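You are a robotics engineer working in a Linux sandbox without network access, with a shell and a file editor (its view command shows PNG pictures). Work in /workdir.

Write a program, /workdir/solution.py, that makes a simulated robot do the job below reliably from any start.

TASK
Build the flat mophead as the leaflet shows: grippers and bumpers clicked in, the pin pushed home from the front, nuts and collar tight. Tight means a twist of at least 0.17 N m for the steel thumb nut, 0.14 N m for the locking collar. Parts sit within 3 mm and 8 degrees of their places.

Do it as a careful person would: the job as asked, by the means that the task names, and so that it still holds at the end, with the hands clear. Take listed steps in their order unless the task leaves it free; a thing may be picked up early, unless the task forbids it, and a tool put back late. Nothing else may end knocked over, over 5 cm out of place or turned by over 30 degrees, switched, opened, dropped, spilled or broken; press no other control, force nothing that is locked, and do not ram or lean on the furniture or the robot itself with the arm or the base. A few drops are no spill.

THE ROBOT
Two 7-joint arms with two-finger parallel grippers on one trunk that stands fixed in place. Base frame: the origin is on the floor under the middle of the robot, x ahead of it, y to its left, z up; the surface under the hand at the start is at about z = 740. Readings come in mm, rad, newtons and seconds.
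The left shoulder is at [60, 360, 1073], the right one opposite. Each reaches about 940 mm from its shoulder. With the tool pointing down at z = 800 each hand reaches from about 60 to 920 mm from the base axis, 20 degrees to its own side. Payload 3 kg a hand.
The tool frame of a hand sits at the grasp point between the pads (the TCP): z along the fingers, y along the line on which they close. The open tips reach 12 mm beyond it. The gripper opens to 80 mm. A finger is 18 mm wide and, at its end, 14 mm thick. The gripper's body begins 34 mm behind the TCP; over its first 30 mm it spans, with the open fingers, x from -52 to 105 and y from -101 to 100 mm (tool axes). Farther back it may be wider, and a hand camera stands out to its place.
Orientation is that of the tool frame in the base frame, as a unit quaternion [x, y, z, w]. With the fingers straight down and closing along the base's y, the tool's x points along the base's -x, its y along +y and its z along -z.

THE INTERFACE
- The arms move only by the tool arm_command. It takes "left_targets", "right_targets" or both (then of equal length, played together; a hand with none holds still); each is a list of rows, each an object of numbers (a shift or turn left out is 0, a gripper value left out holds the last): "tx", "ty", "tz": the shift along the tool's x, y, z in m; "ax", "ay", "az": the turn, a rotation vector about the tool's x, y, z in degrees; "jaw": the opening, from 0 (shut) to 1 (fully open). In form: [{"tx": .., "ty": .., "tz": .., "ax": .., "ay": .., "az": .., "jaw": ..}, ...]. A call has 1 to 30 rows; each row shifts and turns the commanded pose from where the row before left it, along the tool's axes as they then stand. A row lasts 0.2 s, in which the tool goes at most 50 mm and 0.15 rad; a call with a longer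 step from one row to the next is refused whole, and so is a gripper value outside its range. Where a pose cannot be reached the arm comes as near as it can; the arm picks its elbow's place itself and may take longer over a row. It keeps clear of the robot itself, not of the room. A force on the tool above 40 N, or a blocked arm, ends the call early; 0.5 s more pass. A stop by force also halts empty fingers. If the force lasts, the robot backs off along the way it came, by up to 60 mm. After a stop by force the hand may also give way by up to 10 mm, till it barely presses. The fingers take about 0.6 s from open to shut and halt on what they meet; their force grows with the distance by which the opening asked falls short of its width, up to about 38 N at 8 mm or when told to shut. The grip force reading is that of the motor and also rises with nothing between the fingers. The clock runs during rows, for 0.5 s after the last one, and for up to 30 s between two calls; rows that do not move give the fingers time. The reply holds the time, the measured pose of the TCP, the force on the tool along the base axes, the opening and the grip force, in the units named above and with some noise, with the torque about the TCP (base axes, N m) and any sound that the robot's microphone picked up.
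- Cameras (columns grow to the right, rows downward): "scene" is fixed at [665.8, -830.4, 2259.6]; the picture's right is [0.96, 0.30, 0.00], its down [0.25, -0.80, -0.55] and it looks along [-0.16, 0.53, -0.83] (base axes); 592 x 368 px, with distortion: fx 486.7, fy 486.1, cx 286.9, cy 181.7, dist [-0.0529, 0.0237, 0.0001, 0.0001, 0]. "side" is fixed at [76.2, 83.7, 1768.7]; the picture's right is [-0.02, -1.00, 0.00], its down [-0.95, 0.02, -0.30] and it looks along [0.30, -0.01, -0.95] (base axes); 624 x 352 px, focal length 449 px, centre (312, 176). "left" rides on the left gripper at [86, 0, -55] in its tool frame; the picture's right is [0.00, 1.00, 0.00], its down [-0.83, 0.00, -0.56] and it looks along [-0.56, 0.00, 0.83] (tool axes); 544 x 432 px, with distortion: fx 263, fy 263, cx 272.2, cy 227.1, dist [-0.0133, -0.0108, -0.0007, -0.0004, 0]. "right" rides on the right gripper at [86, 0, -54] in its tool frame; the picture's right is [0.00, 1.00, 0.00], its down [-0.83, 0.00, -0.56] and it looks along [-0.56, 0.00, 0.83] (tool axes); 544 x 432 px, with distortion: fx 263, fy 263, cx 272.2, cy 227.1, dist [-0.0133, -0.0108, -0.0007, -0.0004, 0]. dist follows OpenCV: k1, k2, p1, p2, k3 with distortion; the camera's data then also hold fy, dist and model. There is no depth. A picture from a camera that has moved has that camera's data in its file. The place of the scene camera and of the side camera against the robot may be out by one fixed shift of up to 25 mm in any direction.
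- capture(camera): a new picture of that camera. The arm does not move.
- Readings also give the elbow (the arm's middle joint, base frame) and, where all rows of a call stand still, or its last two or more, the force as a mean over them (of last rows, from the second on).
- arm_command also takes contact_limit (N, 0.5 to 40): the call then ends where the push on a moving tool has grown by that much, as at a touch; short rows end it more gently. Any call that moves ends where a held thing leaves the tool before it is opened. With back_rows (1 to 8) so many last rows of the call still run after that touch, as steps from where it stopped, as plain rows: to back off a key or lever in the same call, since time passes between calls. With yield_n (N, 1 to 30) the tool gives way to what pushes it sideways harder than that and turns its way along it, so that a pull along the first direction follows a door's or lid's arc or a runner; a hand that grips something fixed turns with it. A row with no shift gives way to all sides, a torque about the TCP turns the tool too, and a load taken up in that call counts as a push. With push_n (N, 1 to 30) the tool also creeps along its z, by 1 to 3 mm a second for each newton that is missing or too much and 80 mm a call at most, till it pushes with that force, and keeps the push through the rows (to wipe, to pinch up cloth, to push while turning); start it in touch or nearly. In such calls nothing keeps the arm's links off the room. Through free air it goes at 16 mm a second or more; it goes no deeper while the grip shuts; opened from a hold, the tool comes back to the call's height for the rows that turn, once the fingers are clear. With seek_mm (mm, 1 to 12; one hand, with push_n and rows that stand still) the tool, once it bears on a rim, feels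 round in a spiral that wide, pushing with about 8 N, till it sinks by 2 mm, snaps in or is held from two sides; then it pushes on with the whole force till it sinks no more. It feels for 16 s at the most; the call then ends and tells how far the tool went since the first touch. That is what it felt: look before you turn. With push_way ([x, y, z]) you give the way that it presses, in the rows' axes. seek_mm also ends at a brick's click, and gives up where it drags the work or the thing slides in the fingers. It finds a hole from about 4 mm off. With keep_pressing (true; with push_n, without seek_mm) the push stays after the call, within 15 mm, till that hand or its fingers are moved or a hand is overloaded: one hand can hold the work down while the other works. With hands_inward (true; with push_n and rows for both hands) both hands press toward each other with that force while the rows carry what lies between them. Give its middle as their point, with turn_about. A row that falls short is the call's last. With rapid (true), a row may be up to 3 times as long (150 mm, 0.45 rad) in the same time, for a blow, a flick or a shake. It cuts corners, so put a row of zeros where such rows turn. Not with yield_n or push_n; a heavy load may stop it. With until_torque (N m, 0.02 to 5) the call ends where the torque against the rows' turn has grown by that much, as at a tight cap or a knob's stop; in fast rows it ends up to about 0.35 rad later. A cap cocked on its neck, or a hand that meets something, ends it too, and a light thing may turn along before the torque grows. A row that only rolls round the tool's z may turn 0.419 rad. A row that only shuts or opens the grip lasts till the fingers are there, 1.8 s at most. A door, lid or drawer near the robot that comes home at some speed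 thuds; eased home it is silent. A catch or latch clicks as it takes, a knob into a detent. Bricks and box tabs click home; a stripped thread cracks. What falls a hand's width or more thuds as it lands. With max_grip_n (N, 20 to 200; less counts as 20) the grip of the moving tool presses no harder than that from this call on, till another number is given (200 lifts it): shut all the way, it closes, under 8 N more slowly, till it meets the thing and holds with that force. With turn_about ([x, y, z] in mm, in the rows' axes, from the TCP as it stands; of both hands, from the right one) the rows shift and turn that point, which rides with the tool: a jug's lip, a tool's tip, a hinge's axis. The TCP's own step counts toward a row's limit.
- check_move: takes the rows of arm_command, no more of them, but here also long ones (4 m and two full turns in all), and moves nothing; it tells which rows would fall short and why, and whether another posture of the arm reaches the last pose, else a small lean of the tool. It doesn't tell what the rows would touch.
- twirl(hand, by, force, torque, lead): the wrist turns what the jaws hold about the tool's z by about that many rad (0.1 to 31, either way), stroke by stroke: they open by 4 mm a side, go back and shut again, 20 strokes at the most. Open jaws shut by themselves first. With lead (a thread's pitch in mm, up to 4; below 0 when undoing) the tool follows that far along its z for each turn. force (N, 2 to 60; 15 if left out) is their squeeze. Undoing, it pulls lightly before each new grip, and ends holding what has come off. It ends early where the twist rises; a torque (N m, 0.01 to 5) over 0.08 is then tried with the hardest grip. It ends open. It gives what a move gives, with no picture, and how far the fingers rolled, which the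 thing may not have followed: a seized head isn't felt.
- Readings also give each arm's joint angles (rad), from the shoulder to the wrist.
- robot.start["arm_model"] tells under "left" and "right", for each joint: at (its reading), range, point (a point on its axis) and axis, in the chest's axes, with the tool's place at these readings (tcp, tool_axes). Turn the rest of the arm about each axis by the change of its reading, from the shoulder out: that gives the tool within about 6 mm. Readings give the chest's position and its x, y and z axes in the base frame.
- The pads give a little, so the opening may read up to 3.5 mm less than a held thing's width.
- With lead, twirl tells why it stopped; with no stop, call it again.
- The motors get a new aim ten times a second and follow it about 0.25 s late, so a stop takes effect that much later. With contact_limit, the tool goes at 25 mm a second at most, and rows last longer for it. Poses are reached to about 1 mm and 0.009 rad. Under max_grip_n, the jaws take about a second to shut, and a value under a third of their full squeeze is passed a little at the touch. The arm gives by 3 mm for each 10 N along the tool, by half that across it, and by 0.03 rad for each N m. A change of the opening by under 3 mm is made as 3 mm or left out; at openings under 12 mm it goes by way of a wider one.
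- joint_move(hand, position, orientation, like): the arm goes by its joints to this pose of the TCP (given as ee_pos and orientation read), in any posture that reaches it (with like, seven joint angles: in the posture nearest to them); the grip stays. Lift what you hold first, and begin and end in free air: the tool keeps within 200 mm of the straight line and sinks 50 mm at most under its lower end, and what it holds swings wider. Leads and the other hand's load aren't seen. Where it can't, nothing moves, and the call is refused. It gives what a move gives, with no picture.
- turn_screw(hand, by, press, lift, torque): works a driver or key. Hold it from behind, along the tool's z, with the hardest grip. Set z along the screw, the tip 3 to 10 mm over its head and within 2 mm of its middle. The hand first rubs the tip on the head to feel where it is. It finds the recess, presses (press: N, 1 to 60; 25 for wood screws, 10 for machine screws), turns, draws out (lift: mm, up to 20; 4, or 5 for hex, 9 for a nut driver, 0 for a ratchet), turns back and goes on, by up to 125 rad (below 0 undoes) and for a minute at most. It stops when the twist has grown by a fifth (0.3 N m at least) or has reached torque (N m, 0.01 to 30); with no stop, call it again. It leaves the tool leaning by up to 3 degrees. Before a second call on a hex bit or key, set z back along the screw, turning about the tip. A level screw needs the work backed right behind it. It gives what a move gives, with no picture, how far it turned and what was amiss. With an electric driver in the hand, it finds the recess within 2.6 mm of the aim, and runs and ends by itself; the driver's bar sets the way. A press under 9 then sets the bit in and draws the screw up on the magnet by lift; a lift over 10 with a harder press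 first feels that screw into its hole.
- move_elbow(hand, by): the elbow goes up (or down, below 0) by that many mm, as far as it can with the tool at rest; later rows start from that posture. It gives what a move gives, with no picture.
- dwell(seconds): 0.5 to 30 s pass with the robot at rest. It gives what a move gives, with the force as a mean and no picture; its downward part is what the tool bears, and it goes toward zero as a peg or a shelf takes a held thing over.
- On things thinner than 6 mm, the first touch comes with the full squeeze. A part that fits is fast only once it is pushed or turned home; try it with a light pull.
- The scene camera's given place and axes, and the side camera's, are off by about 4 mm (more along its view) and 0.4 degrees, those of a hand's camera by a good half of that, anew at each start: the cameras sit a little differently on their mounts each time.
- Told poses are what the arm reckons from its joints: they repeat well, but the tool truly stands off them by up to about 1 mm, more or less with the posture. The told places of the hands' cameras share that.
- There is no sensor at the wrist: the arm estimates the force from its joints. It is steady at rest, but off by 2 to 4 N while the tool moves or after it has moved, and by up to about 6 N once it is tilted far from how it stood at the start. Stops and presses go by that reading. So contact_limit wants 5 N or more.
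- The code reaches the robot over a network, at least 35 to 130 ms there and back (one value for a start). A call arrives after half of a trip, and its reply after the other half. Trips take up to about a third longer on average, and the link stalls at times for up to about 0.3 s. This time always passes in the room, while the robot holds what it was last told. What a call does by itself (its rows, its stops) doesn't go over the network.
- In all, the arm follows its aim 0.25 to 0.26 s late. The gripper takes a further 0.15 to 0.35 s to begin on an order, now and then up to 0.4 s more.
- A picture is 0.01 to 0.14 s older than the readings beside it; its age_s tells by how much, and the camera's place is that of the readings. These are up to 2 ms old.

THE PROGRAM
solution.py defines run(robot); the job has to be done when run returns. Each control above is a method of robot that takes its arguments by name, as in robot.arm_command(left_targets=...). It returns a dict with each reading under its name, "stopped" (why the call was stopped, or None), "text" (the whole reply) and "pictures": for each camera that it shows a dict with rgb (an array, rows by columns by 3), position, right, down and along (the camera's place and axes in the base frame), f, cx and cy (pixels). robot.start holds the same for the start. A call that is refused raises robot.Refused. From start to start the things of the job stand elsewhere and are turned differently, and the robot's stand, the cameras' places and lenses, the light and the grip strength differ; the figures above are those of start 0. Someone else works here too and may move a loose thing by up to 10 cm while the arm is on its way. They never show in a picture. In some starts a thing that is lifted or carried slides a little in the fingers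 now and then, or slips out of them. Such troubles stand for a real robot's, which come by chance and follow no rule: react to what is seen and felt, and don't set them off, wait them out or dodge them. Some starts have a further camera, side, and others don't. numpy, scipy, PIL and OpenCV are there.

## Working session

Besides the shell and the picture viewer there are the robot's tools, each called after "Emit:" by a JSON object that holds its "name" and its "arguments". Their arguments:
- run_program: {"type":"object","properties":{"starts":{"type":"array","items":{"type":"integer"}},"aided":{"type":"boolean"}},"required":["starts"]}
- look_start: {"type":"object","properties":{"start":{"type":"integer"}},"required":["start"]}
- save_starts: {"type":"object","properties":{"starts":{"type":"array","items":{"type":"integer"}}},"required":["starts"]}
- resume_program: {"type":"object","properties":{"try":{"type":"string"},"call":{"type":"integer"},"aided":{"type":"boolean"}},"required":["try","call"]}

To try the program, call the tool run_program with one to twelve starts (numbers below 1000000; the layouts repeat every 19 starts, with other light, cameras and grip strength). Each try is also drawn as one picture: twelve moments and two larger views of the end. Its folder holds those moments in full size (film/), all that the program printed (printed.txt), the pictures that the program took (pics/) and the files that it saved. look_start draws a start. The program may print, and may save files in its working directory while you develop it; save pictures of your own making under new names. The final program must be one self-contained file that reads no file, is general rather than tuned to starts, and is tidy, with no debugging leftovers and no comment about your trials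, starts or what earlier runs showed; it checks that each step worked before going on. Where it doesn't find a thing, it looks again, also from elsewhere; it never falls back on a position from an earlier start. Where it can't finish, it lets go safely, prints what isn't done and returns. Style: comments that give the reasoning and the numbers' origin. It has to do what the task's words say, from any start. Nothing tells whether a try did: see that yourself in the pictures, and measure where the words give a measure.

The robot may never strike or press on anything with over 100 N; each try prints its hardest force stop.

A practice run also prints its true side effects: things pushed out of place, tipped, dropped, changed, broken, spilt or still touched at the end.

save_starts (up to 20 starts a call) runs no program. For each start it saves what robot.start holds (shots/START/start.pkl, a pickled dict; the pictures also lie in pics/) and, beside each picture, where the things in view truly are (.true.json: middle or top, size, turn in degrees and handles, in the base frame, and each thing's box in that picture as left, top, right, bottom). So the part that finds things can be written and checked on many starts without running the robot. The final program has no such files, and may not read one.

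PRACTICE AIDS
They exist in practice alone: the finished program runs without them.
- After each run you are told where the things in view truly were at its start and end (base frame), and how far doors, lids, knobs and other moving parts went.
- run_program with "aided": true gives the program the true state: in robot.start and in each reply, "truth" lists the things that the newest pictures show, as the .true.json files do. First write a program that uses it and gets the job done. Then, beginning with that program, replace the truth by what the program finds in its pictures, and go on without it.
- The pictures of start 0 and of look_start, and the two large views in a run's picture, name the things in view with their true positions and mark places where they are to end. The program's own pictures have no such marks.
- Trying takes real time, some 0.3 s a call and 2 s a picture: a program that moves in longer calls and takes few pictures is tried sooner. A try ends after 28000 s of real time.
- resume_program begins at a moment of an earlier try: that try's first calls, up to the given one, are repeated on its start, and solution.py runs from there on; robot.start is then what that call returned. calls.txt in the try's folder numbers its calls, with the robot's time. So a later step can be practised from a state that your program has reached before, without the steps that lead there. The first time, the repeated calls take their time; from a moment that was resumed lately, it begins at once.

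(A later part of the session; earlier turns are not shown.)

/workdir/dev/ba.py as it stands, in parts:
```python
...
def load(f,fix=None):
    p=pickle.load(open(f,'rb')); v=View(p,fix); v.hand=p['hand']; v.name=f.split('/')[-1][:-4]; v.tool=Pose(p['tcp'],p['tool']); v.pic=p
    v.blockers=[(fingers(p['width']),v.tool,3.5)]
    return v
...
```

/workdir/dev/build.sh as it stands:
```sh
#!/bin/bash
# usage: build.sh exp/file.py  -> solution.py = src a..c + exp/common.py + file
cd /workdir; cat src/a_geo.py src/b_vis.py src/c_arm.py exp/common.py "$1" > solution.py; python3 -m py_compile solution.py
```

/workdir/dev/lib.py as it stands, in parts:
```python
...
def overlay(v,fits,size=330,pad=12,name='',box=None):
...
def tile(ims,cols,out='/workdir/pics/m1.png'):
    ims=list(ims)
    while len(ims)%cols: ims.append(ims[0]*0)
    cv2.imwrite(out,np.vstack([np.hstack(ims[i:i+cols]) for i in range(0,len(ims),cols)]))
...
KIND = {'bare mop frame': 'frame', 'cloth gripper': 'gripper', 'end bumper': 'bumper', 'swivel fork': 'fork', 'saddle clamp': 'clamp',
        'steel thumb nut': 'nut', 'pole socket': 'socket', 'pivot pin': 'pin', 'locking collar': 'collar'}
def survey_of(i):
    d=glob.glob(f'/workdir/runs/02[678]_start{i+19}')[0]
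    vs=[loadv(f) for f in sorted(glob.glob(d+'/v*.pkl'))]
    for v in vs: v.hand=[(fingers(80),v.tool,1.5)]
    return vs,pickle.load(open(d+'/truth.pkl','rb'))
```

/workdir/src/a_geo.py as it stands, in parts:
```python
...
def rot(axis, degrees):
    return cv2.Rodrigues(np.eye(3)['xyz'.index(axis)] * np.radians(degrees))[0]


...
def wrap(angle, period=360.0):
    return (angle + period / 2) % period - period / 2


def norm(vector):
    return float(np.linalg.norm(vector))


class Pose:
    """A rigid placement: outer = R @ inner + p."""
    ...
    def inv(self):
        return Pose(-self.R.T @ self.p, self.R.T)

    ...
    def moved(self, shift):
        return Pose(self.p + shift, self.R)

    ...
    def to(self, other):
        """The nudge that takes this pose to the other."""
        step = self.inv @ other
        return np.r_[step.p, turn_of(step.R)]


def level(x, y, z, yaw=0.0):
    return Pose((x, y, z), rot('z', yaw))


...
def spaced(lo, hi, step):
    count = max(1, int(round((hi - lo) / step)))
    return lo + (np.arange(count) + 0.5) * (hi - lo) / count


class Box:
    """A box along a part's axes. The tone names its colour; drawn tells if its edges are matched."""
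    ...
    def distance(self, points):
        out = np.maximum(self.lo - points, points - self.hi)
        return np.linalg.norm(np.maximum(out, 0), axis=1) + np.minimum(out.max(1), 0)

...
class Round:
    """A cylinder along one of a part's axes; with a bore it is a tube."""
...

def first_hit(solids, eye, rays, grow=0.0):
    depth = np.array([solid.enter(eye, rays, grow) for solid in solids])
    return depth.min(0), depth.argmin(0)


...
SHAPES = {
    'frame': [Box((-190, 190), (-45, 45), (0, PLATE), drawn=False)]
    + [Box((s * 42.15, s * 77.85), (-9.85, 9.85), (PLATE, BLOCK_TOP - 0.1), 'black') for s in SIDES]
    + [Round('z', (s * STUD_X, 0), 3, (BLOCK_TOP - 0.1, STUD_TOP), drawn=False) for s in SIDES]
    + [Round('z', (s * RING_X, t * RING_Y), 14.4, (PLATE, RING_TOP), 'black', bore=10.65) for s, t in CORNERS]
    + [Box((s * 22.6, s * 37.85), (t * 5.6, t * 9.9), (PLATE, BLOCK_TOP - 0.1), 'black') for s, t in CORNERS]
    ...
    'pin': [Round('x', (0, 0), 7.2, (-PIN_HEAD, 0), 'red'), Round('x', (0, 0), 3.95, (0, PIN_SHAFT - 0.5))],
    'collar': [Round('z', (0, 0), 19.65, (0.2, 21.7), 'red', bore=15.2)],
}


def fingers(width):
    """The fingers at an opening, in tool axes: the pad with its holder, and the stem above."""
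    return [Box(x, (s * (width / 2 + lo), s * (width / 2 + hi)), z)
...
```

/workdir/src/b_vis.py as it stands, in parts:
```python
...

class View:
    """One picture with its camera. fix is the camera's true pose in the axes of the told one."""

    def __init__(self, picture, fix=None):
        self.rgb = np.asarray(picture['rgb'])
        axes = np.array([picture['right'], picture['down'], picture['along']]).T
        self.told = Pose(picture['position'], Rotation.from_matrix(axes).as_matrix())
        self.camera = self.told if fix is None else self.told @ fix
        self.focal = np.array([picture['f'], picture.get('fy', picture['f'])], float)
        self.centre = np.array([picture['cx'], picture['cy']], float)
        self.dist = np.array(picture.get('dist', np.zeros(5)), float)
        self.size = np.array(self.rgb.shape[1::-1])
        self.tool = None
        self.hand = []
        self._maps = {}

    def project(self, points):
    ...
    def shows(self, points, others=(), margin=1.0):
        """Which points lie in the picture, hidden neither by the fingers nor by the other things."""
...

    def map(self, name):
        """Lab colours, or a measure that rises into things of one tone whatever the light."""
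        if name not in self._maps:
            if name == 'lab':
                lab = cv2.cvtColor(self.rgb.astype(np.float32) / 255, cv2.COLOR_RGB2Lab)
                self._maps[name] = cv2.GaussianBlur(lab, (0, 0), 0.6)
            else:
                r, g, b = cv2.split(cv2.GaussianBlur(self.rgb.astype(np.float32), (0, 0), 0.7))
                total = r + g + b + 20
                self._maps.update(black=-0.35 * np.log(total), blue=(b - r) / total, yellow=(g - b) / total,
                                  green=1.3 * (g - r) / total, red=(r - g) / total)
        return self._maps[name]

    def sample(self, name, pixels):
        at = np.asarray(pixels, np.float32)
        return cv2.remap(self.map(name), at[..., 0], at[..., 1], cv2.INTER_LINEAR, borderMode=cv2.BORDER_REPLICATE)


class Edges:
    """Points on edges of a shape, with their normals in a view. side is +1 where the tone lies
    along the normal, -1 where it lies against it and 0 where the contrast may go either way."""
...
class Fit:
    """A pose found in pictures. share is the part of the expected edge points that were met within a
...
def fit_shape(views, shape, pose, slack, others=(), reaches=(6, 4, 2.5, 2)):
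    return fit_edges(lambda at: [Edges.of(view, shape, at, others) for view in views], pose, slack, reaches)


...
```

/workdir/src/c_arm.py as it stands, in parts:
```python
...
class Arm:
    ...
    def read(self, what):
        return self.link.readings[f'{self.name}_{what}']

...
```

View /workdir/pics/m1.png

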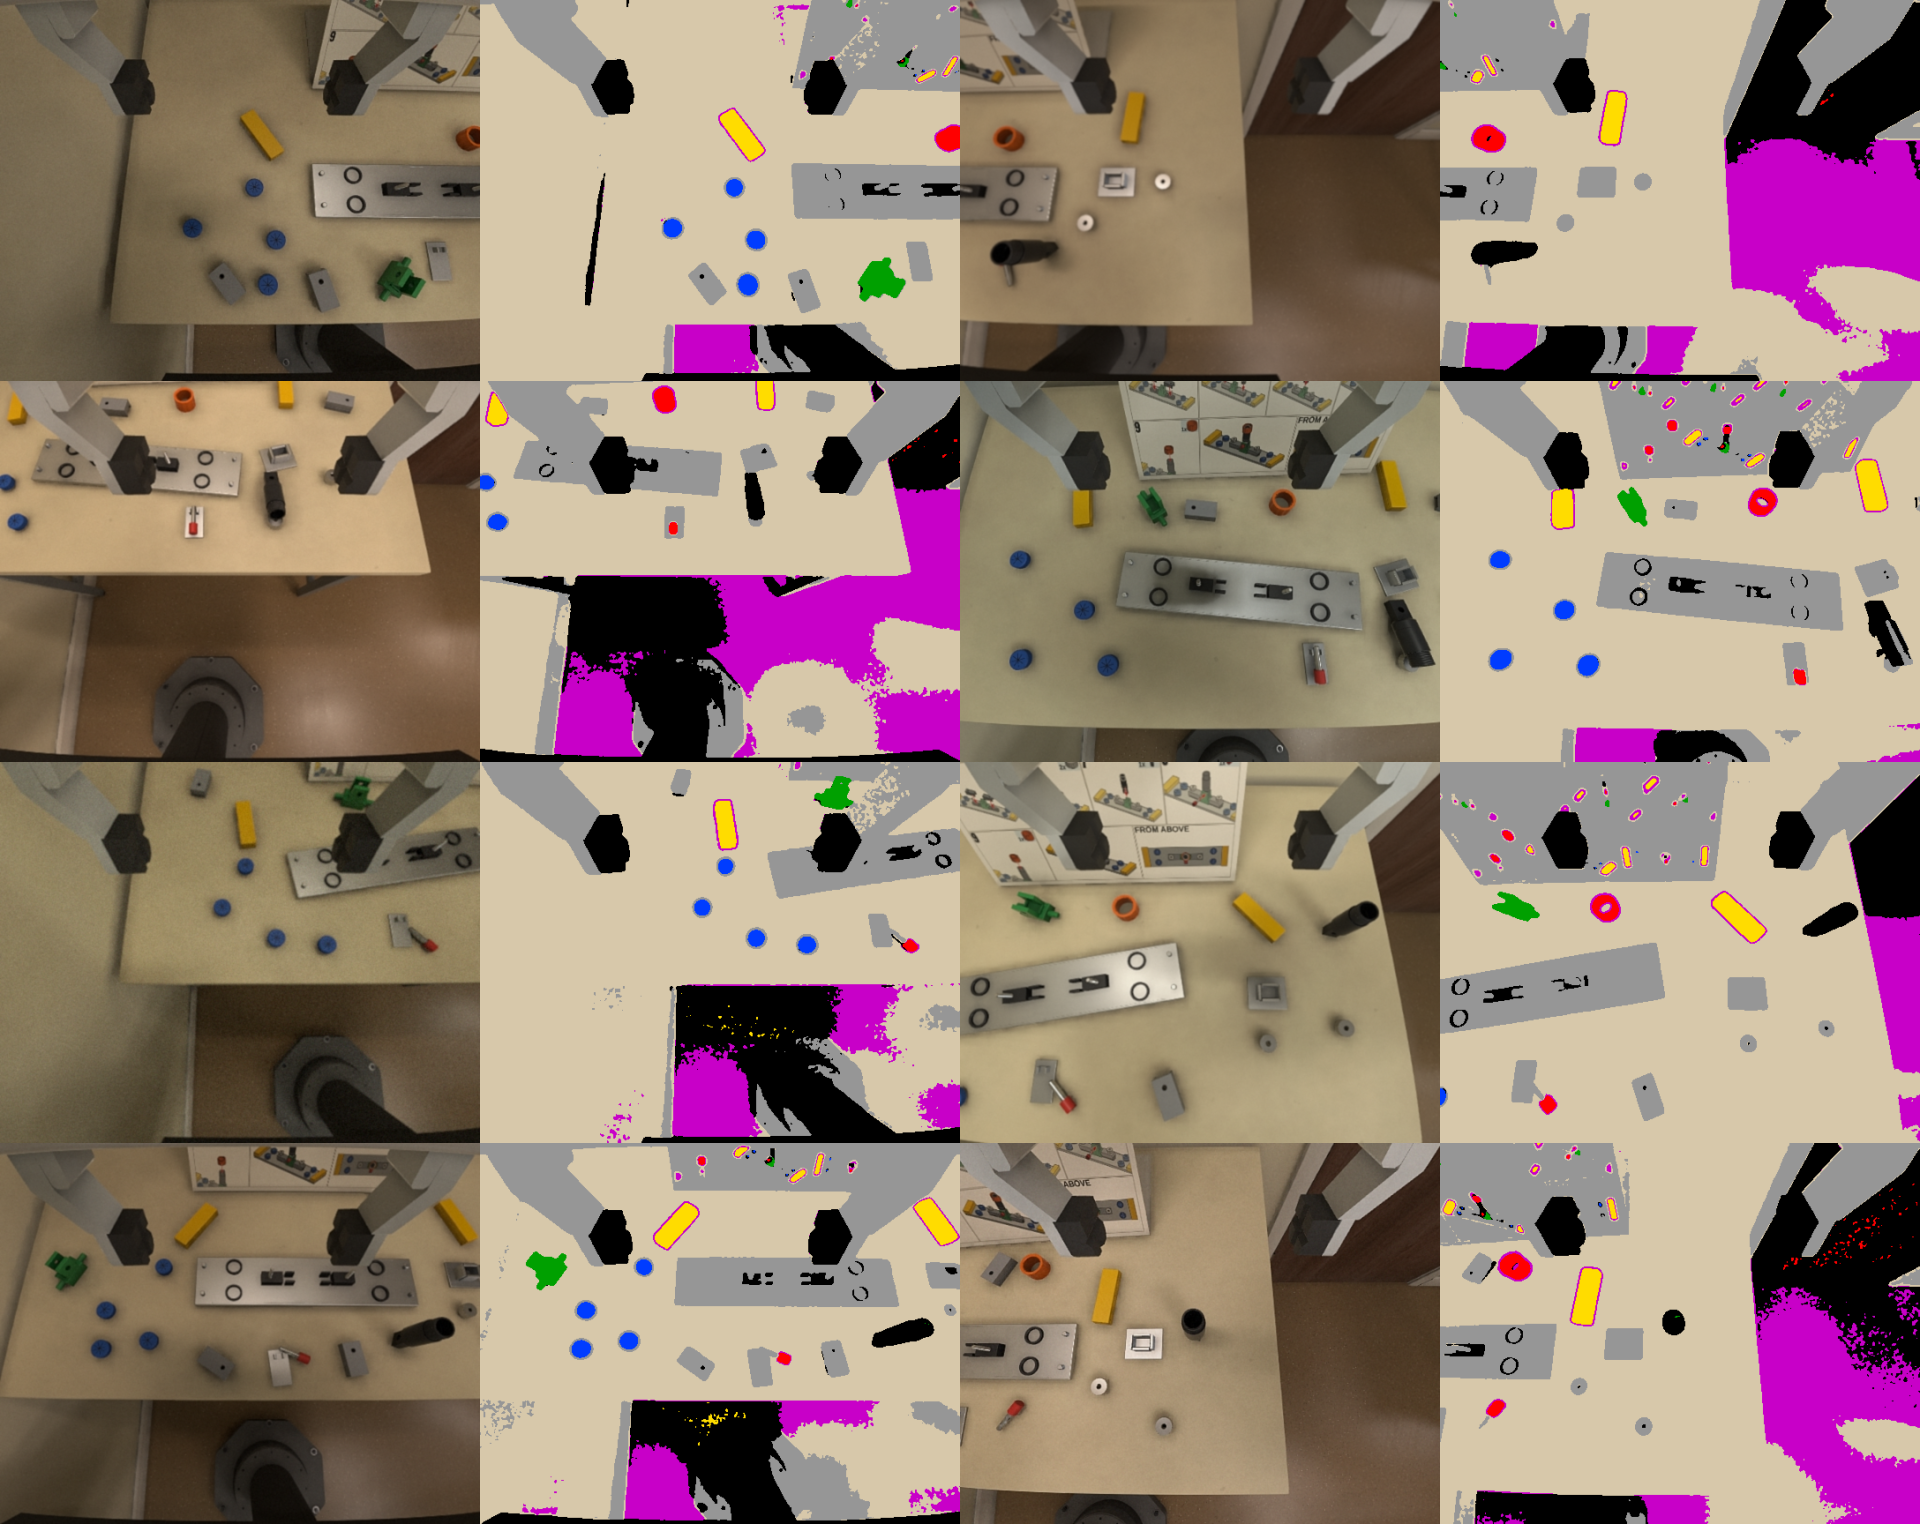

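```bash
cd /workdir && python3 - <<'EOF'
import re
s=open('src/a_geo.py').read()
s=s.replace('''def first_hit(solids, eye, rays, grow=0.0):
    depth = np.array([solid.enter(eye, rays, grow) for solid in solids])
    return depth.min(0), depth.argmin(0)
''','''class Placed:
    """A solid of one part, as it sits on another."""

    def __init__(self, solid, pose, drawn):
        self.solid, self.pose, self.back = solid, pose, pose.inv
        self.tone, self.drawn = solid.tone, solid.drawn and drawn

    def enter(self, eye, rays, grow=0.0):
        return self.solid.enter(self.back(eye), rays @ self.pose.R, grow)

    def outline(self, eye, step):
        points, tangents = self.solid.outline(self.back(eye), step)
        return self.pose(points), tangents @ self.pose.R.T


def first_hit(solids, eye, rays, grow=0.0):
    """How far along each ray the nearest solid lies, and which one that is."""
    depth = np.array([solid.enter(eye, rays, grow) for solid in solids])
    return depth.min(0), depth.argmin(0)


def mesh(*axes):
    return np.stack(np.meshgrid(*axes, indexing='ij'), -1).reshape(-1, len(axes))


def skin(shape, pose, step):
    """Points on a shape's edges and on the faces that show from above, with their tones."""
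    eye = pose.inv(pose.p + (0, 1, 1e5))
    edges = [pose(solid.outline(eye, step)[0]) for solid in shape]
    which = np.concatenate([np.full(len(edge), k) for k, edge in enumerate(edges)])
    edges = np.vstack(edges)
    rays = pose.inv(mesh(*(spaced(lo, hi, step) for lo, hi in zip(edges.min(0)[:2], edges.max(0))), pose.p[2:])) - eye
    depth, hit = first_hit(shape, eye, rays)
    met = np.isfinite(depth)
    tones = np.array([solid.tone for solid in shape])[np.r_[which, hit[met]]]
    return np.vstack([edges, pose(eye + rays[met] * depth[met, None])]), tones
''')
s=s.replace('''    'collar': [Round('z', (0, 0), 19.65, (0.2, 21.7), 'red', bore=15.2)],
}
''','''    'collar': [Round('z', (0, 0), 19.65, (0.2, 21.7), 'red', bore=15.2)],
    # An A3 board that leans back by 27 degrees on a prop; its origin is under the middle of its foot.
    'leaflet': [Placed(Box((-210, 210), (0, 4), (0, 297)), Pose(R=rot('x', -27)), False),
                Box((-210, 210), (10, 193), (0, 5), drawn=False)],
}
''')
open('src/a_geo.py','w').write(s)

s=open('src/b_vis.py').read()
s=s.replace('''class View:
    """One picture with its camera. fix is the camera's true pose in the axes of the told one."""

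    def __init__(self, picture, fix=None):
''','''TONES = ('table', 'grey', 'black', 'blue', 'green', 'yellow', 'red', 'other')
HIDDEN = -1


class View:
    """One picture with its camera. fix is the camera's true pose in the axes of the told one,
    and tint the table's colour in this camera."""

    def __init__(self, picture, fix=None, tint=None):
''')
s=s.replace('''        self.tool = None
        self.hand = []
''','''        self.tint = tint
        self.tool = None
        self.hand = []
''')
s=s.replace('''    def map(self, name):
        """Lab colours, or a measure that rises into things of one tone whatever the light."""
        if name not in self._maps:
            if name == 'lab':
                lab = cv2.cvtColor(self.rgb.astype(np.float32) / 255, cv2.COLOR_RGB2Lab)
                self._maps[name] = cv2.GaussianBlur(lab, (0, 0), 0.6)
            else:
''','''    def map(self, name):
        """Lab colours; or blueness, greenness and brightness as logarithms; or each pixel's index in
        TONES; or a measure that rises into things of one tone whatever the light."""
        if name not in self._maps:
            if name == 'lab':
                lab = cv2.cvtColor(self.rgb.astype(np.float32) / 255, cv2.COLOR_RGB2Lab)
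                self._maps[name] = cv2.GaussianBlur(lab, (0, 0), 0.6)
            elif name == 'log':
                r, g, b = cv2.split(np.log(cv2.GaussianBlur(self.rgb.astype(np.float32), (0, 0), 1.0) + 4))
                self._maps[name] = np.stack([b - r, g - r, (r + g + b) / 3], -1)
            elif name == 'tones':
                # The beige top varies by 0.03 in blueness, and metal is bluer by 0.1 to 0.3.
                # Shadows darken the top by 0.5, and black plastic is darker by 1 or more.
                blue, green, light = np.moveaxis(self.map('log') - self.tint, -1, 0)
                tests = {'blue': (blue > 0.6) & (green < 0.6 * blue), 'green': (green > 0.2) & (green > 0.6 * blue),
                         'yellow': (blue < -0.6) & (green > 0.35 * blue), 'red': green < -0.35, 'black': light < -0.9,
                         'grey': blue > 0.085, 'table': blue > -0.15}
                self._maps[name] = np.select(list(tests.values()), [TONES.index(t) for t in tests], TONES.index('other'))
            else:
''')
open('src/b_vis.py','w').write(s)
EOF
cat > src/c_find.py <<'EOF'


# ---------------------------------------------------------------------------------------------
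# Finding: blobs of a part's tone tell where to try its shape, and its edges tell if it is there.
# ---------------------------------------------------------------------------------------------

CELL = 2.5
XS, YS = np.arange(200, 1020, CELL), np.arange(-640, 680, CELL)     # all that the arms can reach


class Search:
    """The tones of some views, in which what is already accounted for is marked as hidden."""

    def __init__(self, views, table):
        self.views, self.table, self.known = views, table, []
        self.rays = [view.rays(mesh(*(np.arange(0, n, 2) for n in view.size))) for view in views]
        self.tones = [view.map('tones').astype(np.int8) for view in views]
        for k, view in enumerate(views):
            # Beyond 62 degrees from plumb, the least height throws a thing far out of place.
            flat = -self.rays[k][:, 2] < 0.47 * np.linalg.norm(self.rays[k], axis=1)
            self.tones[k][self._spread(k, flat) | self.silhouette(k, *view.hand[0][:2], 3)] = HIDDEN
            self.tones[k][[0, -1]] = self.tones[k][:, [0, -1]] = HIDDEN

    def _spread(self, k, marks):
        width, height = self.views[k].size
        return marks.reshape((width + 1) // 2, -1).T.repeat(2, 0).repeat(2, 1)[:height, :width]

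    def silhouette(self, k, shape, pose, grow):
        camera, rays = self.views[k].camera.p, self.rays[k]
        eye = pose.inv(camera)
        points = np.vstack([solid.outline(eye, 20)[0] for solid in shape])
        middle, radius = pose(points.mean(0)) - camera, np.linalg.norm(points - points.mean(0), axis=1).max() + grow + 10
        near = np.linalg.norm(np.cross(rays, middle), axis=1) < radius * np.linalg.norm(rays, axis=1)
        near[near] = np.isfinite(first_hit(shape, eye, rays[near] @ pose.R, grow)[0])
        return self._spread(k, near)

    def explain(self, shape, pose, grow=3.0, only=TONES):
        self.known.append((shape, pose))
        for k, tones in enumerate(self.tones):
            tones[self.silhouette(k, shape, pose, grow) & np.isin(tones, [TONES.index(t) for t in only])] = HIDDEN

    def at(self, k, pixels):
        column, row = np.moveaxis(np.clip(pixels + 0.5, 0, self.views[k].size - 1).astype(int), -1, 0)
        return self.tones[k][row, column]

    def plan(self, tones, height):
        """For each cell of a level grid: the share of the views that show one of the tones there."""
        points = mesh(XS, YS, [self.table + height])
        seen = np.array([self.at(k, view.project(points)) for k, view in enumerate(self.views)])
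        hits = np.isin(seen, [TONES.index(t) for t in tones]).sum(0)
        return (hits / np.maximum((seen != HIDDEN).sum(0), 1)).reshape(len(XS), -1).astype(np.float32)

    def blobs(self, tone, within, least):
        """The cells of each patch of a tone that has least mm2 or more, the largest first."""
        mask = cv2.morphologyEx(((self.plan([tone], 10) > 0.55) & within).astype(np.uint8), cv2.MORPH_OPEN, np.ones((2, 2)))
        count, names = cv2.connectedComponents(mask)
        blobs = [np.argwhere(names == n) * CELL + (XS[0], YS[0]) for n in range(1, count)]
        return sorted((blob for blob in blobs if len(blob) * CELL ** 2 >= least), key=len, reverse=True)

    def slide(self, points, tones, reach, step):
        """The level shift that lays most of the points on their tones, and the share that it does."""
        shifts = mesh(*[np.arange(-reach, reach + 0.1, step)] * 2, [0])
        middle, hits, seen = points.mean(0), 0, 0
        for k, view in enumerate(self.views):
            pixels = view.project(points)
            if (self.at(k, pixels) != HIDDEN).any():
                under = self.at(k, pixels + (view.project(middle + shifts) - view.project(middle))[:, None])
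                # A hidden point speaks neither for a place nor against it.
                hits, seen = hits + ((under == tones) + 0.3 * (under == HIDDEN)).sum(1), seen + len(points)
        score = hits / max(seen, 1) - 1e-4 * np.linalg.norm(shifts, axis=1)
        return shifts[score.argmax()], score.max()

    def likeness(self, shape, pose):
        """How the shape's silhouette and the patch of its tones overlap, from 0 to 1."""
        own = [TONES.index(solid.tone) for solid in shape if solid.tone in TONES]
        both = either = 0
        for k, tones in enumerate(self.tones):
            inside = self.silhouette(k, shape, pose, 0) & (tones != HIDDEN)
            if inside.any():
                toned = np.isin(tones, own) & self.silhouette(k, shape, pose, 6)
                both, either = both + (inside & toned).sum(), either + (inside | toned).sum()
        return both / max(either, 100)

    def near(self, spot, count=4):
        """The views that show a spot from the least distance."""
        views = [view for view in self.views if view.shows(np.array([spot]))[0]]
        return sorted(views, key=lambda view: norm(view.camera.p - spot))[:count]

    def identify(self, kind, blob, rests):
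        """The best fit of a part in one of its resting poses on a blob, with its likeness."""
        shape, spot = SHAPES[kind], (*blob.mean(0), self.table)
        reach = np.clip(np.ptp(blob, axis=0).max() / 2, 9, 36) // 3 * 3
        trials = []
        for rest, yaws in rests:
            points, tones = skin(shape, rest, 5)
            points, tones = points[tones != 'hole'], np.array([TONES.index(t) for t in tones[tones != 'hole']])
            thin = max(1, len(points) // 120)
            for yaw in yaws:
                place = level(*spot, yaw)
                shift, score = self.slide(place(points[::thin]), tones[::thin], reach, 3)
                trials.append((score, place.moved(shift), rest, points, tones))
        trials.sort(key=lambda trial: -trial[0])
        fits, views = [], self.near(np.add(spot, (0, 0, 10))) or self.views
        for score, place, rest, points, tones in trials[:TRIALS[kind]]:
            if score > 0.7 * trials[0][0]:
                pose = place.moved(self.slide(place(points), tones, 6, 1.5)[0]) @ rest
                fits.append(fit_shape(views, shape, pose, slack_at_rest(kind, pose, 3, 10), self.known, (5, 3, 2, 2)))
        if not fits:
            return Fit(level(*spot)), 0.0
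        best = max(fits, key=lambda fit: fit.share + 0.25 * bore_shows(views, kind, fit.pose))
        return best, self.likeness(shape, best.pose)

    def bar(self, taken, length, behind, yaws, closed):
        """The place of a long patch in the plan: length by behind, bare in front and at the ends,
        and bare at the back if it is closed. Its origin is in the middle of its front edge."""
        offsets = np.arange(-100, 101) * CELL
        trials = []
        for yaw in yaws:
            u, v, _ = level(0, 0, 0, yaw).inv(mesh(offsets, offsets, [0])).T.reshape(3, len(offsets), -1)
            along, deep = np.abs(u) < length / 2, (v > 0) & (v < behind)
            ends = (np.abs(u) < length / 2 + 20) & ~along & deep
            sides = along & ~deep & (v > -12) & (v < behind + 12 * closed)
            kernel = (along & deep) / (along & deep).sum() - 0.7 * sides / sides.sum() - 0.3 * ends / ends.sum()
            _, score, _, (j, i) = cv2.minMaxLoc(cv2.filter2D(taken, -1, kernel, borderType=cv2.BORDER_CONSTANT))
            trials.append((score, level(XS[i], YS[j], self.table, yaw)))
        return max(trials, key=lambda trial: trial[0])


def rests_of(kind):
    """The ways in which a part lies, each with the turns about the vertical that tell it apart."""
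    def every(step, period=360):
        return np.arange(0, period, step)

    if kind == 'pin':
        # On the table its tip dips by 6 degrees; on the pin rest, or half on it, it lies higher.
        return [(Pose((8, 0, z), rot('y', dip)), every(15)) for z, dip in ((7.2, 6), (11, 0), (8, -6), (11, 14))]
    rests = [(Pose(), {'gripper': [0], 'nut': [0], 'collar': [0], 'clamp': every(10)}.get(kind, every(10, 180)))]
    if kind == 'socket':
        rests += [(Pose((-48, 0, z), rot('y', lean) @ rot('z', roll)), every(15))
                  for z, lean in ((15.7, 90), (9, 76)) for roll in every(45, 180)]
    return rests


TRIALS = {'gripper': 1, 'nut': 1, 'collar': 1, 'bumper': 2, 'fork': 3, 'clamp': 6, 'socket': 8, 'pin': 12}


def upright(pose):
    return pose.R[2, 2] > np.cos(np.radians(20))


def slack_at_rest(kind, pose, shift, turn):
    """How far a fit may move a part that lies on the table, in the part's own freedoms."""
    if kind == 'pin':
        return shift, shift, 1.5, 0, 4, turn
    if not upright(pose):
        return shift, shift, shift, turn, turn, 2 * turn
    return shift, shift, 1, 0, 0, turn * (kind not in ROUND)


ROUND = ('gripper', 'nut', 'collar')


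def bore_shows(views, kind, pose):
    """Nuts and clamps are told from other grey things by a dark bore: 1 if it shows, 0 if not."""
    if kind not in ('nut', 'clamp'):
        return 1.0
    bore = SHAPES[kind][-1]
    angles = spaced(0, 2 * np.pi, 0.6)
    ring = np.c_[np.cos(angles), np.sin(angles), 0 * angles]
    darker = []
    for view in views:
        inner, outer = (view.sample('log', view.project(pose((*bore.at, bore.span[1]) + radius * ring))[None])[0, :, 2]
                        for radius in (1.0, bore.radius + 3.5))
        darker.append(np.median(outer) - inner.mean())
    return float(np.clip(np.median(darker) / 0.4, 0, 1))
EOF
mv src/c_arm.py src/d_arm.py; sed -i 's/c_arm/d_arm/; s#src/b_vis.py#src/b_vis.py src/c_find.py#' dev/build.sh
cat > dev/u5.py <<'EOF'
exec(open('/workdir/dev/lib.py').read())
import time
def tint_of(vs):
    Q=mesh(np.arange(330,700,8),np.arange(-400,400,8),[740])
    return np.median(np.vstack([v.sample('log',v.project(Q[v.shows(Q)])[None])[0] for v in vs]),0)
for i in eval(sys.argv[1]):
    vs,T=survey_of(i); t0=time.time()
    for grp in (vs[:4],vs[4:]):
        t=tint_of(grp)
        for v in grp: v.tint=t
    S=Search(vs,740)
    # table edges
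    pts=mesh(XS,YS,[740]); gs=[]
    for k,v in enumerate(vs):
        px=v.project(pts); L=v.sample('log',px.reshape(len(XS),-1,2))[...,2]
        L[(S.at(k,px)==HIDDEN).reshape(L.shape)]=np.nan
        gs.append(L)
    gs=np.array(gs); import warnings; warnings.simplefilter('ignore')
    gy=np.nanmedian(np.abs(gs[:,:,4:]-gs[:,:,:-4]),0); gx=np.nanmedian(np.abs(gs[:,4:]-gs[:,:-4]),0)
    py=np.nan_to_num(np.nanpercentile(gy[(XS>480)&(XS<780)],25,axis=0)); px_=np.nan_to_num(np.nanpercentile(gx[:,np.abs(YS)<400],25,axis=1))
    y=YS[2:-2]; x=XS[2:-2]
    l=(py*(y>0)).argmax(); r=(py*(y<0)).argmax(); f=(px_*(x<600)).argmax()
    Lm=np.nanmedian(gs,0)[(XS>480)&(XS<780)]
    within=((XS>x[f]+5)[:,None]&(YS<y[l]-8)&(YS>y[r]+5))
    taken=S.plan(TONES[1:],8)*within
    sc,fr=S.bar(taken,380,90,np.arange(-180,0,2),True)
    frame=fr@level(0,45,0); ff=fit_shape(S.near(frame.p),SHAPES['frame'],frame,(4,4,5,0.2,0.2,1.5),(),(8,5,3,2,2))
    S.explain(SHAPES['frame'],ff.pose)
    taken=S.plan(TONES[1:],0)*within
    sl,leaf=S.bar(taken,420,16,np.arange(-120,-60,1.5),False)
    tr={t['name']:t for t in T}; lt=level(*tr['leaflet']['centre'],tr['leaflet']['yaw'])@level(0,-96.5,0)
    print(i,'edges',y[l],round(py[l],2),y[r],round(py[r],2),x[f],round(px_[f],2),'beyond',np.round([np.nanmedian(Lm[:,l+14:l+30])-np.nanmedian(Lm[:,l-20:l-6]),np.nanmedian(Lm[:,max(0,r-30):r-10])-np.nanmedian(Lm[:,r+6:r+20])],2),'frame',round(sc,2),(ff.pose.p-tr['bare mop frame']['centre']+(0,0,26)).round(1),round(wrap(ff.pose.yaw-tr['bare mop frame']['yaw'],180),1),round(ff.share,2),'leaf',round(sl,2),lt.to(leaf)[[0,1,5]].round(1),round(time.time()-t0,1))
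EOF
python3 dev/u5.py "range(19)"
```

```text
0 edges 562.5 0.44 -445.0 0.6 255.0 0.49 beyond [-0.07 -0.98] frame 0.9 [ 0.6 -0.2  0.1] 0.3 0.99 leaf 0.79 [2.5 1.  0. ] 2.1
1 edges 515.0 0.53 -495.0 0.8 357.5 0.66 beyond [-0.09 -0.98] frame 0.96 [ 1.1 -0.4 -1.6] 0.1 0.98 leaf 0.72 [-2.3  5.9 -1. ] 2.0
2 edges 562.5 0.43 -447.5 0.59 355.0 0.68 beyond [-0.17 -0.88] frame 0.91 [-0.6  0.4 -1.8] 0.3 0.85 leaf 0.86 [-0.7  1.5 -1. ] 1.9
3 edges 510.0 0.56 -495.0 0.79 305.0 0.66 beyond [ 0.01 -0.95] frame 0.92 [-0.5 -1.   0.1] 0.0 0.87 leaf 0.86 [4.3 1.9 0.5] 1.8Traceback (most recent call last):
  File "/workdir/dev/u5.py", line 31, in <module>
    tr={t['name']:t for t in T}; lt=level(*tr['leaflet']['centre'],tr['leaflet']['yaw'])@level(0,-96.5,0)
                                           ~~^^^^^^^^^^^
KeyError: 'leaflet'
```

```bash
cd /workdir && sed -i "s/tr={t\['name'\]:t for t in T}; lt=/tr={t['name']:t for t in T}; tr.setdefault('leaflet',dict(centre=(leaf@level(0,96.5,0)).p,yaw=leaf.yaw)); lt=/" dev/u5.py && python3 dev/u5.py "range(4,19)"
```

```text
4 edges 515.0 0.42 -492.5 0.8 402.5 0.77 beyond [-0.05 -0.88] frame 0.9 [-1.3  1.5 -0.1] 0.1 0.97 leaf 0.77 [0. 0. 0.] 1.9
5 edges 560.0 0.42 -442.5 0.71 402.5 0.78 beyond [-0.24 -1.  ] frame 0.93 [-2.3 -0.1  0.5] 0.5 0.88 leaf 0.77 [-1.8  3.4  0.5] 1.9
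6 edges 610.0 0.4 -395.0 0.61 452.5 0.7 beyond [ 0.01 -0.82] frame 0.92 [ 0.1 -2.1 -0.1] -0.1 0.93 leaf 0.89 [0. 0. 0.] 1.8
7 edges 512.5 0.51 -495.0 0.82 452.5 0.74 beyond [-0.09 -0.9 ] frame 0.94 [-1.3 -0.5 -1.4] 0.3 0.98 leaf 0.92 [0. 0. 0.] 1.7
8 edges 562.5 0.45 -442.5 0.7 405.0 0.82 beyond [-0.05 -0.92] frame 0.93 [ 0.4  0.2 -0.3] 0.4 0.85 leaf 0.77 [-0.  5.  0.] 1.7
9 edges 512.5 0.53 -497.5 0.8 355.0 0.67 beyond [-0.02 -0.99] frame 0.89 [ 0.1 -1.6 -2.7] -0.5 0.66 leaf 0.82 [2. 2. 0.] 1.7
10 edges 512.5 0.56 -492.5 0.84 402.5 0.83 beyond [-0.03 -1.01] frame 0.92 [-1.8  1.  -0.7] -0.0 0.95 leaf 0.79 [3.1 2.2 0. ] 1.7
11 edges 510.0 0.38 -492.5 0.78 302.5 0.66 beyond [ 0.01 -0.97] frame 0.93 [-2.9 -0.8  0.6] -0.1 0.85 leaf 0.85 [ 3.3 -1.1  0.5] 1.7
12 edges 510.0 0.55 -492.5 0.79 305.0 0.69 beyond [-0.02 -1.03] frame 0.93 [-1.5  0.   1.3] 0.0 0.85 leaf 0.84 [2.6 2.2 0. ] 1.7
13 edges 510.0 0.4 -492.5 0.8 402.5 0.76 beyond [-0.05 -0.89] frame 0.95 [-0.6 -0.6  0.4] 0.2 0.92 leaf 0.84 [-0.8  3.4  0. ] 1.7
14 edges 560.0 0.41 -442.5 0.68 452.5 0.75 beyond [-0.1 -0.9] frame 0.94 [-0.3 -1.6  1.4] -0.5 0.95 leaf 0.79 [0. 0. 0.] 1.7
15 edges 560.0 0.46 -447.5 0.7 452.5 0.65 beyond [-0.12 -0.86] frame 0.92 [ 0.1 -1.5 -1.6] -0.4 0.86 leaf 0.7 [0. 0. 0.] 1.6
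16 edges 560.0 0.42 -447.5 0.74 402.5 0.81 beyond [-0.22 -0.9 ] frame 0.92 [ 0.  -0.8 -0.6] -0.3 0.88 leaf 0.77 [ 0.9  5.  -1. ] 1.7
17 edges 515.0 0.59 -495.0 0.83 452.5 0.65 beyond [-0.05 -0.88] frame 0.91 [-1.1  0.  -1.3] -0.0 0.97 leaf 0.84 [0. 0. 0.] 1.7
18 edges 510.0 0.42 -500.0 0.86 452.5 0.75 beyond [-0.09 -0.9 ] frame 0.92 [ 0.9 -3.1 -2.3] -0.3 0.81 leaf 0.84 [0. 0. 0.] 1.7
```

```bash
cd /workdir && cat >> dev/lib.py <<'EOF'
def tint_of(vs):
    Q=mesh(np.arange(330,700,8),np.arange(-400,400,8),[740])
    return np.median(np.vstack([v.sample('log',v.project(Q[v.shows(Q)])[None])[0] for v in vs]),0)
def tinted(i):
    vs,T=survey_of(i)
    for grp in (vs[:4],vs[4:]):
        t=tint_of(grp)
        for v in grp: v.tint=t
    return vs,T
EOF
cat > dev/u6.py <<'EOF'
exec(open('/workdir/dev/lib.py').read())
import time,warnings; warnings.simplefilter('ignore')
stats={}
for i in eval(sys.argv[1]):
    vs,T=tinted(i); t0=time.time()
    S=Search(vs,740)
    pts=mesh(XS,YS,[740]); gs=[]
    for k,v in enumerate(vs):
        px=v.project(pts); L=v.sample('log',px.reshape(len(XS),-1,2))[...,2]
        L[(S.at(k,px)==HIDDEN).reshape(L.shape)]=np.nan
        gs.append(L)
    gs=np.array(gs)
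    gy=np.nanmedian(np.abs(gs[:,:,4:]-gs[:,:,:-4]),0); gx=np.nanmedian(np.abs(gs[:,4:]-gs[:,:-4]),0)
    py=np.nan_to_num(np.nanpercentile(gy[(XS>480)&(XS<780)],25,axis=0)); px_=np.nan_to_num(np.nanpercentile(gx[:,np.abs(YS)<400],25,axis=1))
    y=YS[2:-2]; x=XS[2:-2]
    l=(py*(y>0)).argmax(); r=(py*(y<0)).argmax(); f=(px_*(x<600)).argmax()
    within=((XS>x[f]+5)[:,None]&(YS<y[l]-8)&(YS>y[r]+5))
    sc,fr=S.bar(S.plan(TONES[1:],8)*within,380,90,np.arange(-180,0,2),True)
    frame=fr@level(0,45,0); ff=fit_shape(S.near(frame.p),SHAPES['frame'],frame,(4,4,1,0,0,1.5),(),(8,5,3,2,2))
    S.explain(SHAPES['frame'],ff.pose)
    sl,leaf=S.bar(S.plan(TONES[1:],0)*within,420,16,np.arange(-120,-60,1.5),False)
    S.explain(SHAPES['leaflet'],leaf,5)
    within&=(XS<leaf.p[0]+150)[:,None]
    for tone,kinds,least in (('black',['socket'],150),('green',['fork'],400),('yellow',['bumper'],400),('blue',['gripper'],200),('red',['collar','pin'],80),('grey',['clamp','nut'],100)):
        for blob in S.blobs(tone,within,least):
            c=blob.mean(0); t=min(T,key=lambda t:norm(np.subtract(t['centre'][:2],c))); true=KIND.get(t['name'],t['name']) if norm(np.subtract(t['centre'][:2],c))<25 else 'none'
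            res=[(k,*S.identify(k,blob,rests_of(k))) for k in kinds]
            for k,fit,like in res:
                mid=fit.pose({'pin':(7.5,0,0),'socket':(0,0,47.7)}.get(k,(0,0,0)))
                dy=wrap(fit.pose.yaw-t['yaw']-90*(k in('pin','bumper')),180 if k in('fork','socket','bumper') else 360)*(k not in ROUND)
                stats.setdefault((k,true),[]).append((fit.share,like,bore_shows(S.near(fit.pose.p+(0,0,10)) or vs,k,fit.pose),norm(mid[:2]-t['centre'][:2]),abs(dy),len(blob)*6.25,i))
            k,fit,like=max(res,key=lambda r:r[1].share+r[2])
            if k==true: S.explain(SHAPES[k],fit.pose)
    print(i,round(time.time()-t0,1),end='; ',flush=True)
pickle.dump(stats,open(f'/tmp/stats{sys.argv[2]}.pkl','wb'))
EOF
export OMP_NUM_THREADS=1 OPENBLAS_NUM_THREADS=1; (python3 dev/u6.py "range(0,19,2)" a & python3 dev/u6.py "range(1,19,2)" b; wait); cat > dev/u7.py <<'EOF'
import pickle,numpy as np
np.set_printoptions(precision=2,suppress=True,linewidth=200)
S={}
for n in 'ab':
    for k,v in pickle.load(open(f'/tmp/stats{n}.pkl','rb')).items(): S.setdefault(k,[]).extend(v)
print('share like bore dxy dyaw area')
for k in sorted(S):
    a=np.array(S[k]); print(f'{k[0]:8s}{k[1]:13s}',len(a),'min',a.min(0)[:6],'max',a.max(0)[:6],'worst',a[a[:,3].argmax(),6],a[a[:,4].argmax(),6],a[a[:,0].argmin(),6])
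EOF
echo; python3 dev/u7.py
```

```text
0 8.8; 1 10.9; 2 9.5; 3 10.4; 4 9.9; 5 9.8; 6 9.2; 7 9.1; 8 9.6; 9 9.6; 10 10.1; 11 9.0; 12 9.1; 13 9.2; 15 10.2; 14 12.1; 16 10.2; 17 10.4; 18 9.3; 
share like bore dxy dyaw area
bumper  bumper        38 min [   0.61    0.86    1.      0.38   89.24 2762.5 ] max [   1.      0.94    1.      4.58   89.99 3468.75] worst 18.0 8.0 3.0
clamp   clamp         38 min [   0.71    0.72    1.      0.15    0.   1656.25] max [   0.98    0.91    1.      3.75    0.97 2206.25] worst 18.0 9.0 9.0
clamp   none          3 min [  0.     0.16   0.   193.97  38.15 993.75] max [   0.1     0.36    0.05  263.1   135.   3781.25] worst 9.0 3.0 9.0
clamp   nut           37 min [  0.2    0.14   0.     5.93   5.95 125.  ] max [  0.41   0.32   1.    22.47 178.19 493.75] worst 4.0 16.0 8.0
clamp   pin           12 min [  0.28   0.22   0.3    1.04  86.2  112.5 ] max [   0.62    0.7     1.     14.06  114.37 1125.  ] worst 10.0 10.0 10.0
clamp   pin rest      12 min [   0.38    0.7     0.      1.34   85.14 1112.5 ] max [   0.57    0.77    0.3     5.04   99.94 1981.25] worst 2.0 11.0 18.0
clamp   socket stand  19 min [   0.33    0.64    0.19    2.14    1.75 2556.25] max [   0.57    0.69    1.      9.59  179.96 3006.25] worst 5.0 12.0 0.0
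collar  collar        19 min [   0.84    0.78    1.      0.55    0.   1075.  ] max [   0.98    0.87    1.      4.58    0.   1593.75] worst 18.0 0.0 5.0
collar  pin           17 min [  0.05   0.13   1.    11.01   0.   243.75] max [  0.16   0.21   1.    37.63   0.   306.25] worst 18.0 0.0 14.0
collar  pin rest      2 min [  0.08   0.11   1.     9.35   0.   256.25] max [  0.1    0.14   1.    14.64   0.   281.25] worst 15.0 3.0 15.0
fork    fork          19 min [   0.75    0.86    1.      0.68    0.04 1912.5 ] max [   0.93    0.91    1.      2.86    0.61 2737.5 ] worst 11.0 12.0 18.0
gripper gripper       76 min [  0.84   0.77   1.     0.07   0.   575.  ] max [  1.     0.89   1.     3.39   0.   725.  ] worst 11.0 0.0 18.0
nut     clamp         38 min [   0.1     0.45    0.      2.84    0.   1656.25] max [   0.43    0.61    1.     16.8     0.   2206.25] worst 1.0 0.0 13.0
nut     none          3 min [  0.     0.2    0.   200.55   0.   993.75] max [   0.14    0.45    0.01  258.04    0.   3781.25] worst 9.0 3.0 9.0
nut     nut           37 min [  0.67   0.32   0.82   0.14   0.   125.  ] max [  0.94   0.72   1.     3.95   0.   493.75] worst 18.0 0.0 6.0
nut     pin           12 min [  0.39   0.24   0.     7.34   0.   112.5 ] max [   0.55    0.6     0.64   17.64    0.   1125.  ] worst 1.0 10.0 14.0
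nut     pin rest      12 min [   0.09    0.47    0.      1.94    0.   1112.5 ] max [   0.53    0.61    0.31   15.43    0.   1981.25] worst 6.0 0.0 0.0
nut     socket stand  19 min [   0.34    0.43    0.      9.23    0.   2556.25] max [   0.53    0.51    0.72   20.3     0.   3006.25] worst 13.0 0.0 16.0
pin     collar        19 min [   0.28    0.3     1.     13.82   27.68 1075.  ] max [   0.47    0.43    1.     30.75  177.67 1593.75] worst 14.0 12.0 9.0
pin     pin           17 min [  0.4    0.39   1.     0.66   0.03 243.75] max [  0.9    0.73   1.    32.88  95.04 306.25] worst 10.0 10.0 10.0
pin     pin rest      2 min [  0.8    0.41   1.     0.93   0.14 256.25] max [  0.89   0.42   1.     2.96   4.33 281.25] worst 3.0 3.0 3.0
socket  none          2 min [  0.12   0.     1.    55.42  19.43 168.75] max [  0.34   0.58   1.   197.91  44.78 600.  ] worst 1.0 1.0 15.0
socket  socket        19 min [  0.67   0.78   1.     0.25   0.62 318.75] max [   0.96    0.87    1.      4.61   53.96 2600.  ] worst 15.0 11.0 3.0
```

```bash
cd /workdir && cat > dev/u8.py <<'EOF'
exec(open('/workdir/dev/lib.py').read())
ims=[]
for i in (10,2,9,16,14):
    vs,T=tinted(i); S=Search(vs,740)
    t=[t for t in T if t['name']=='pivot pin'][0]; print(t)
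    blob=min(S.blobs('red',np.ones((len(XS),len(YS)),bool),80),key=lambda b:norm(b.mean(0)-t['centre'][:2]))
    fit,like=S.identify('pin',blob,rests_of('pin')); print(fit.pose,fit.pose.R[2,0],fit.share,like)
    for v in S.near(fit.pose.p):
        c=v.project(np.array(t['centre'],float)).astype(int); ims.append(overlay(v,[fit],300,box=(c[0]-35,c[1]-35,c[0]+35,c[1]+35),name=str(i)))
    while len(ims)%4: ims.append(ims[0]*0)
tile(ims,4)
EOF
python3 dev/u8.py
```

```text
{'name': 'pivot pin', 'centre': [478.0, 1.0, 748.0], 'size': [15.0, 51.0, 15.0], 'yaw': -167.0, 'tilt': 16, 'foot_top_z': [735.0, 762.0]}
(486.3, 27.8, 745.6; yaw 18.0, lean 10.1) -0.17456028167979193 0.3958360552787781 0.43073694029850745
{'name': 'pivot pin', 'centre': [429.0, -13.0, 748.0], 'size': [15.0, 51.0, 15.0], 'yaw': 40.0, 'tilt': 1, 'foot_top_z': [740.0, 756.0]}
(433.0, -19.5, 745.5; yaw 128.3, lean 3.9) -0.06686927938762466 0.7936223149299622 0.46972269383135257Traceback (most recent call last):
  File "/workdir/dev/u8.py", line 9, in <module>
    c=v.project(np.array(t['centre'],float)).astype(int); ims.append(overlay(v,[fit],300,box=(c[0]-35,c[1]-35,c[0]+35,c[1]+35),name=str(i)))
                                                                     ~~~~~~~^^^^^^^^^^^^^^^^^^^^^^^^^^^^^^^^^^^^^^^^^^^^^^^^^^^^^^^^^^^^^^^
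  File "<string>", line 11, in overlay
cv2.error: OpenCV(4.12.0) /io/opencv/modules/imgproc/src/resize.cpp:4208: error: (-215:Assertion failed) !ssize.empty() in function 'resize'
```

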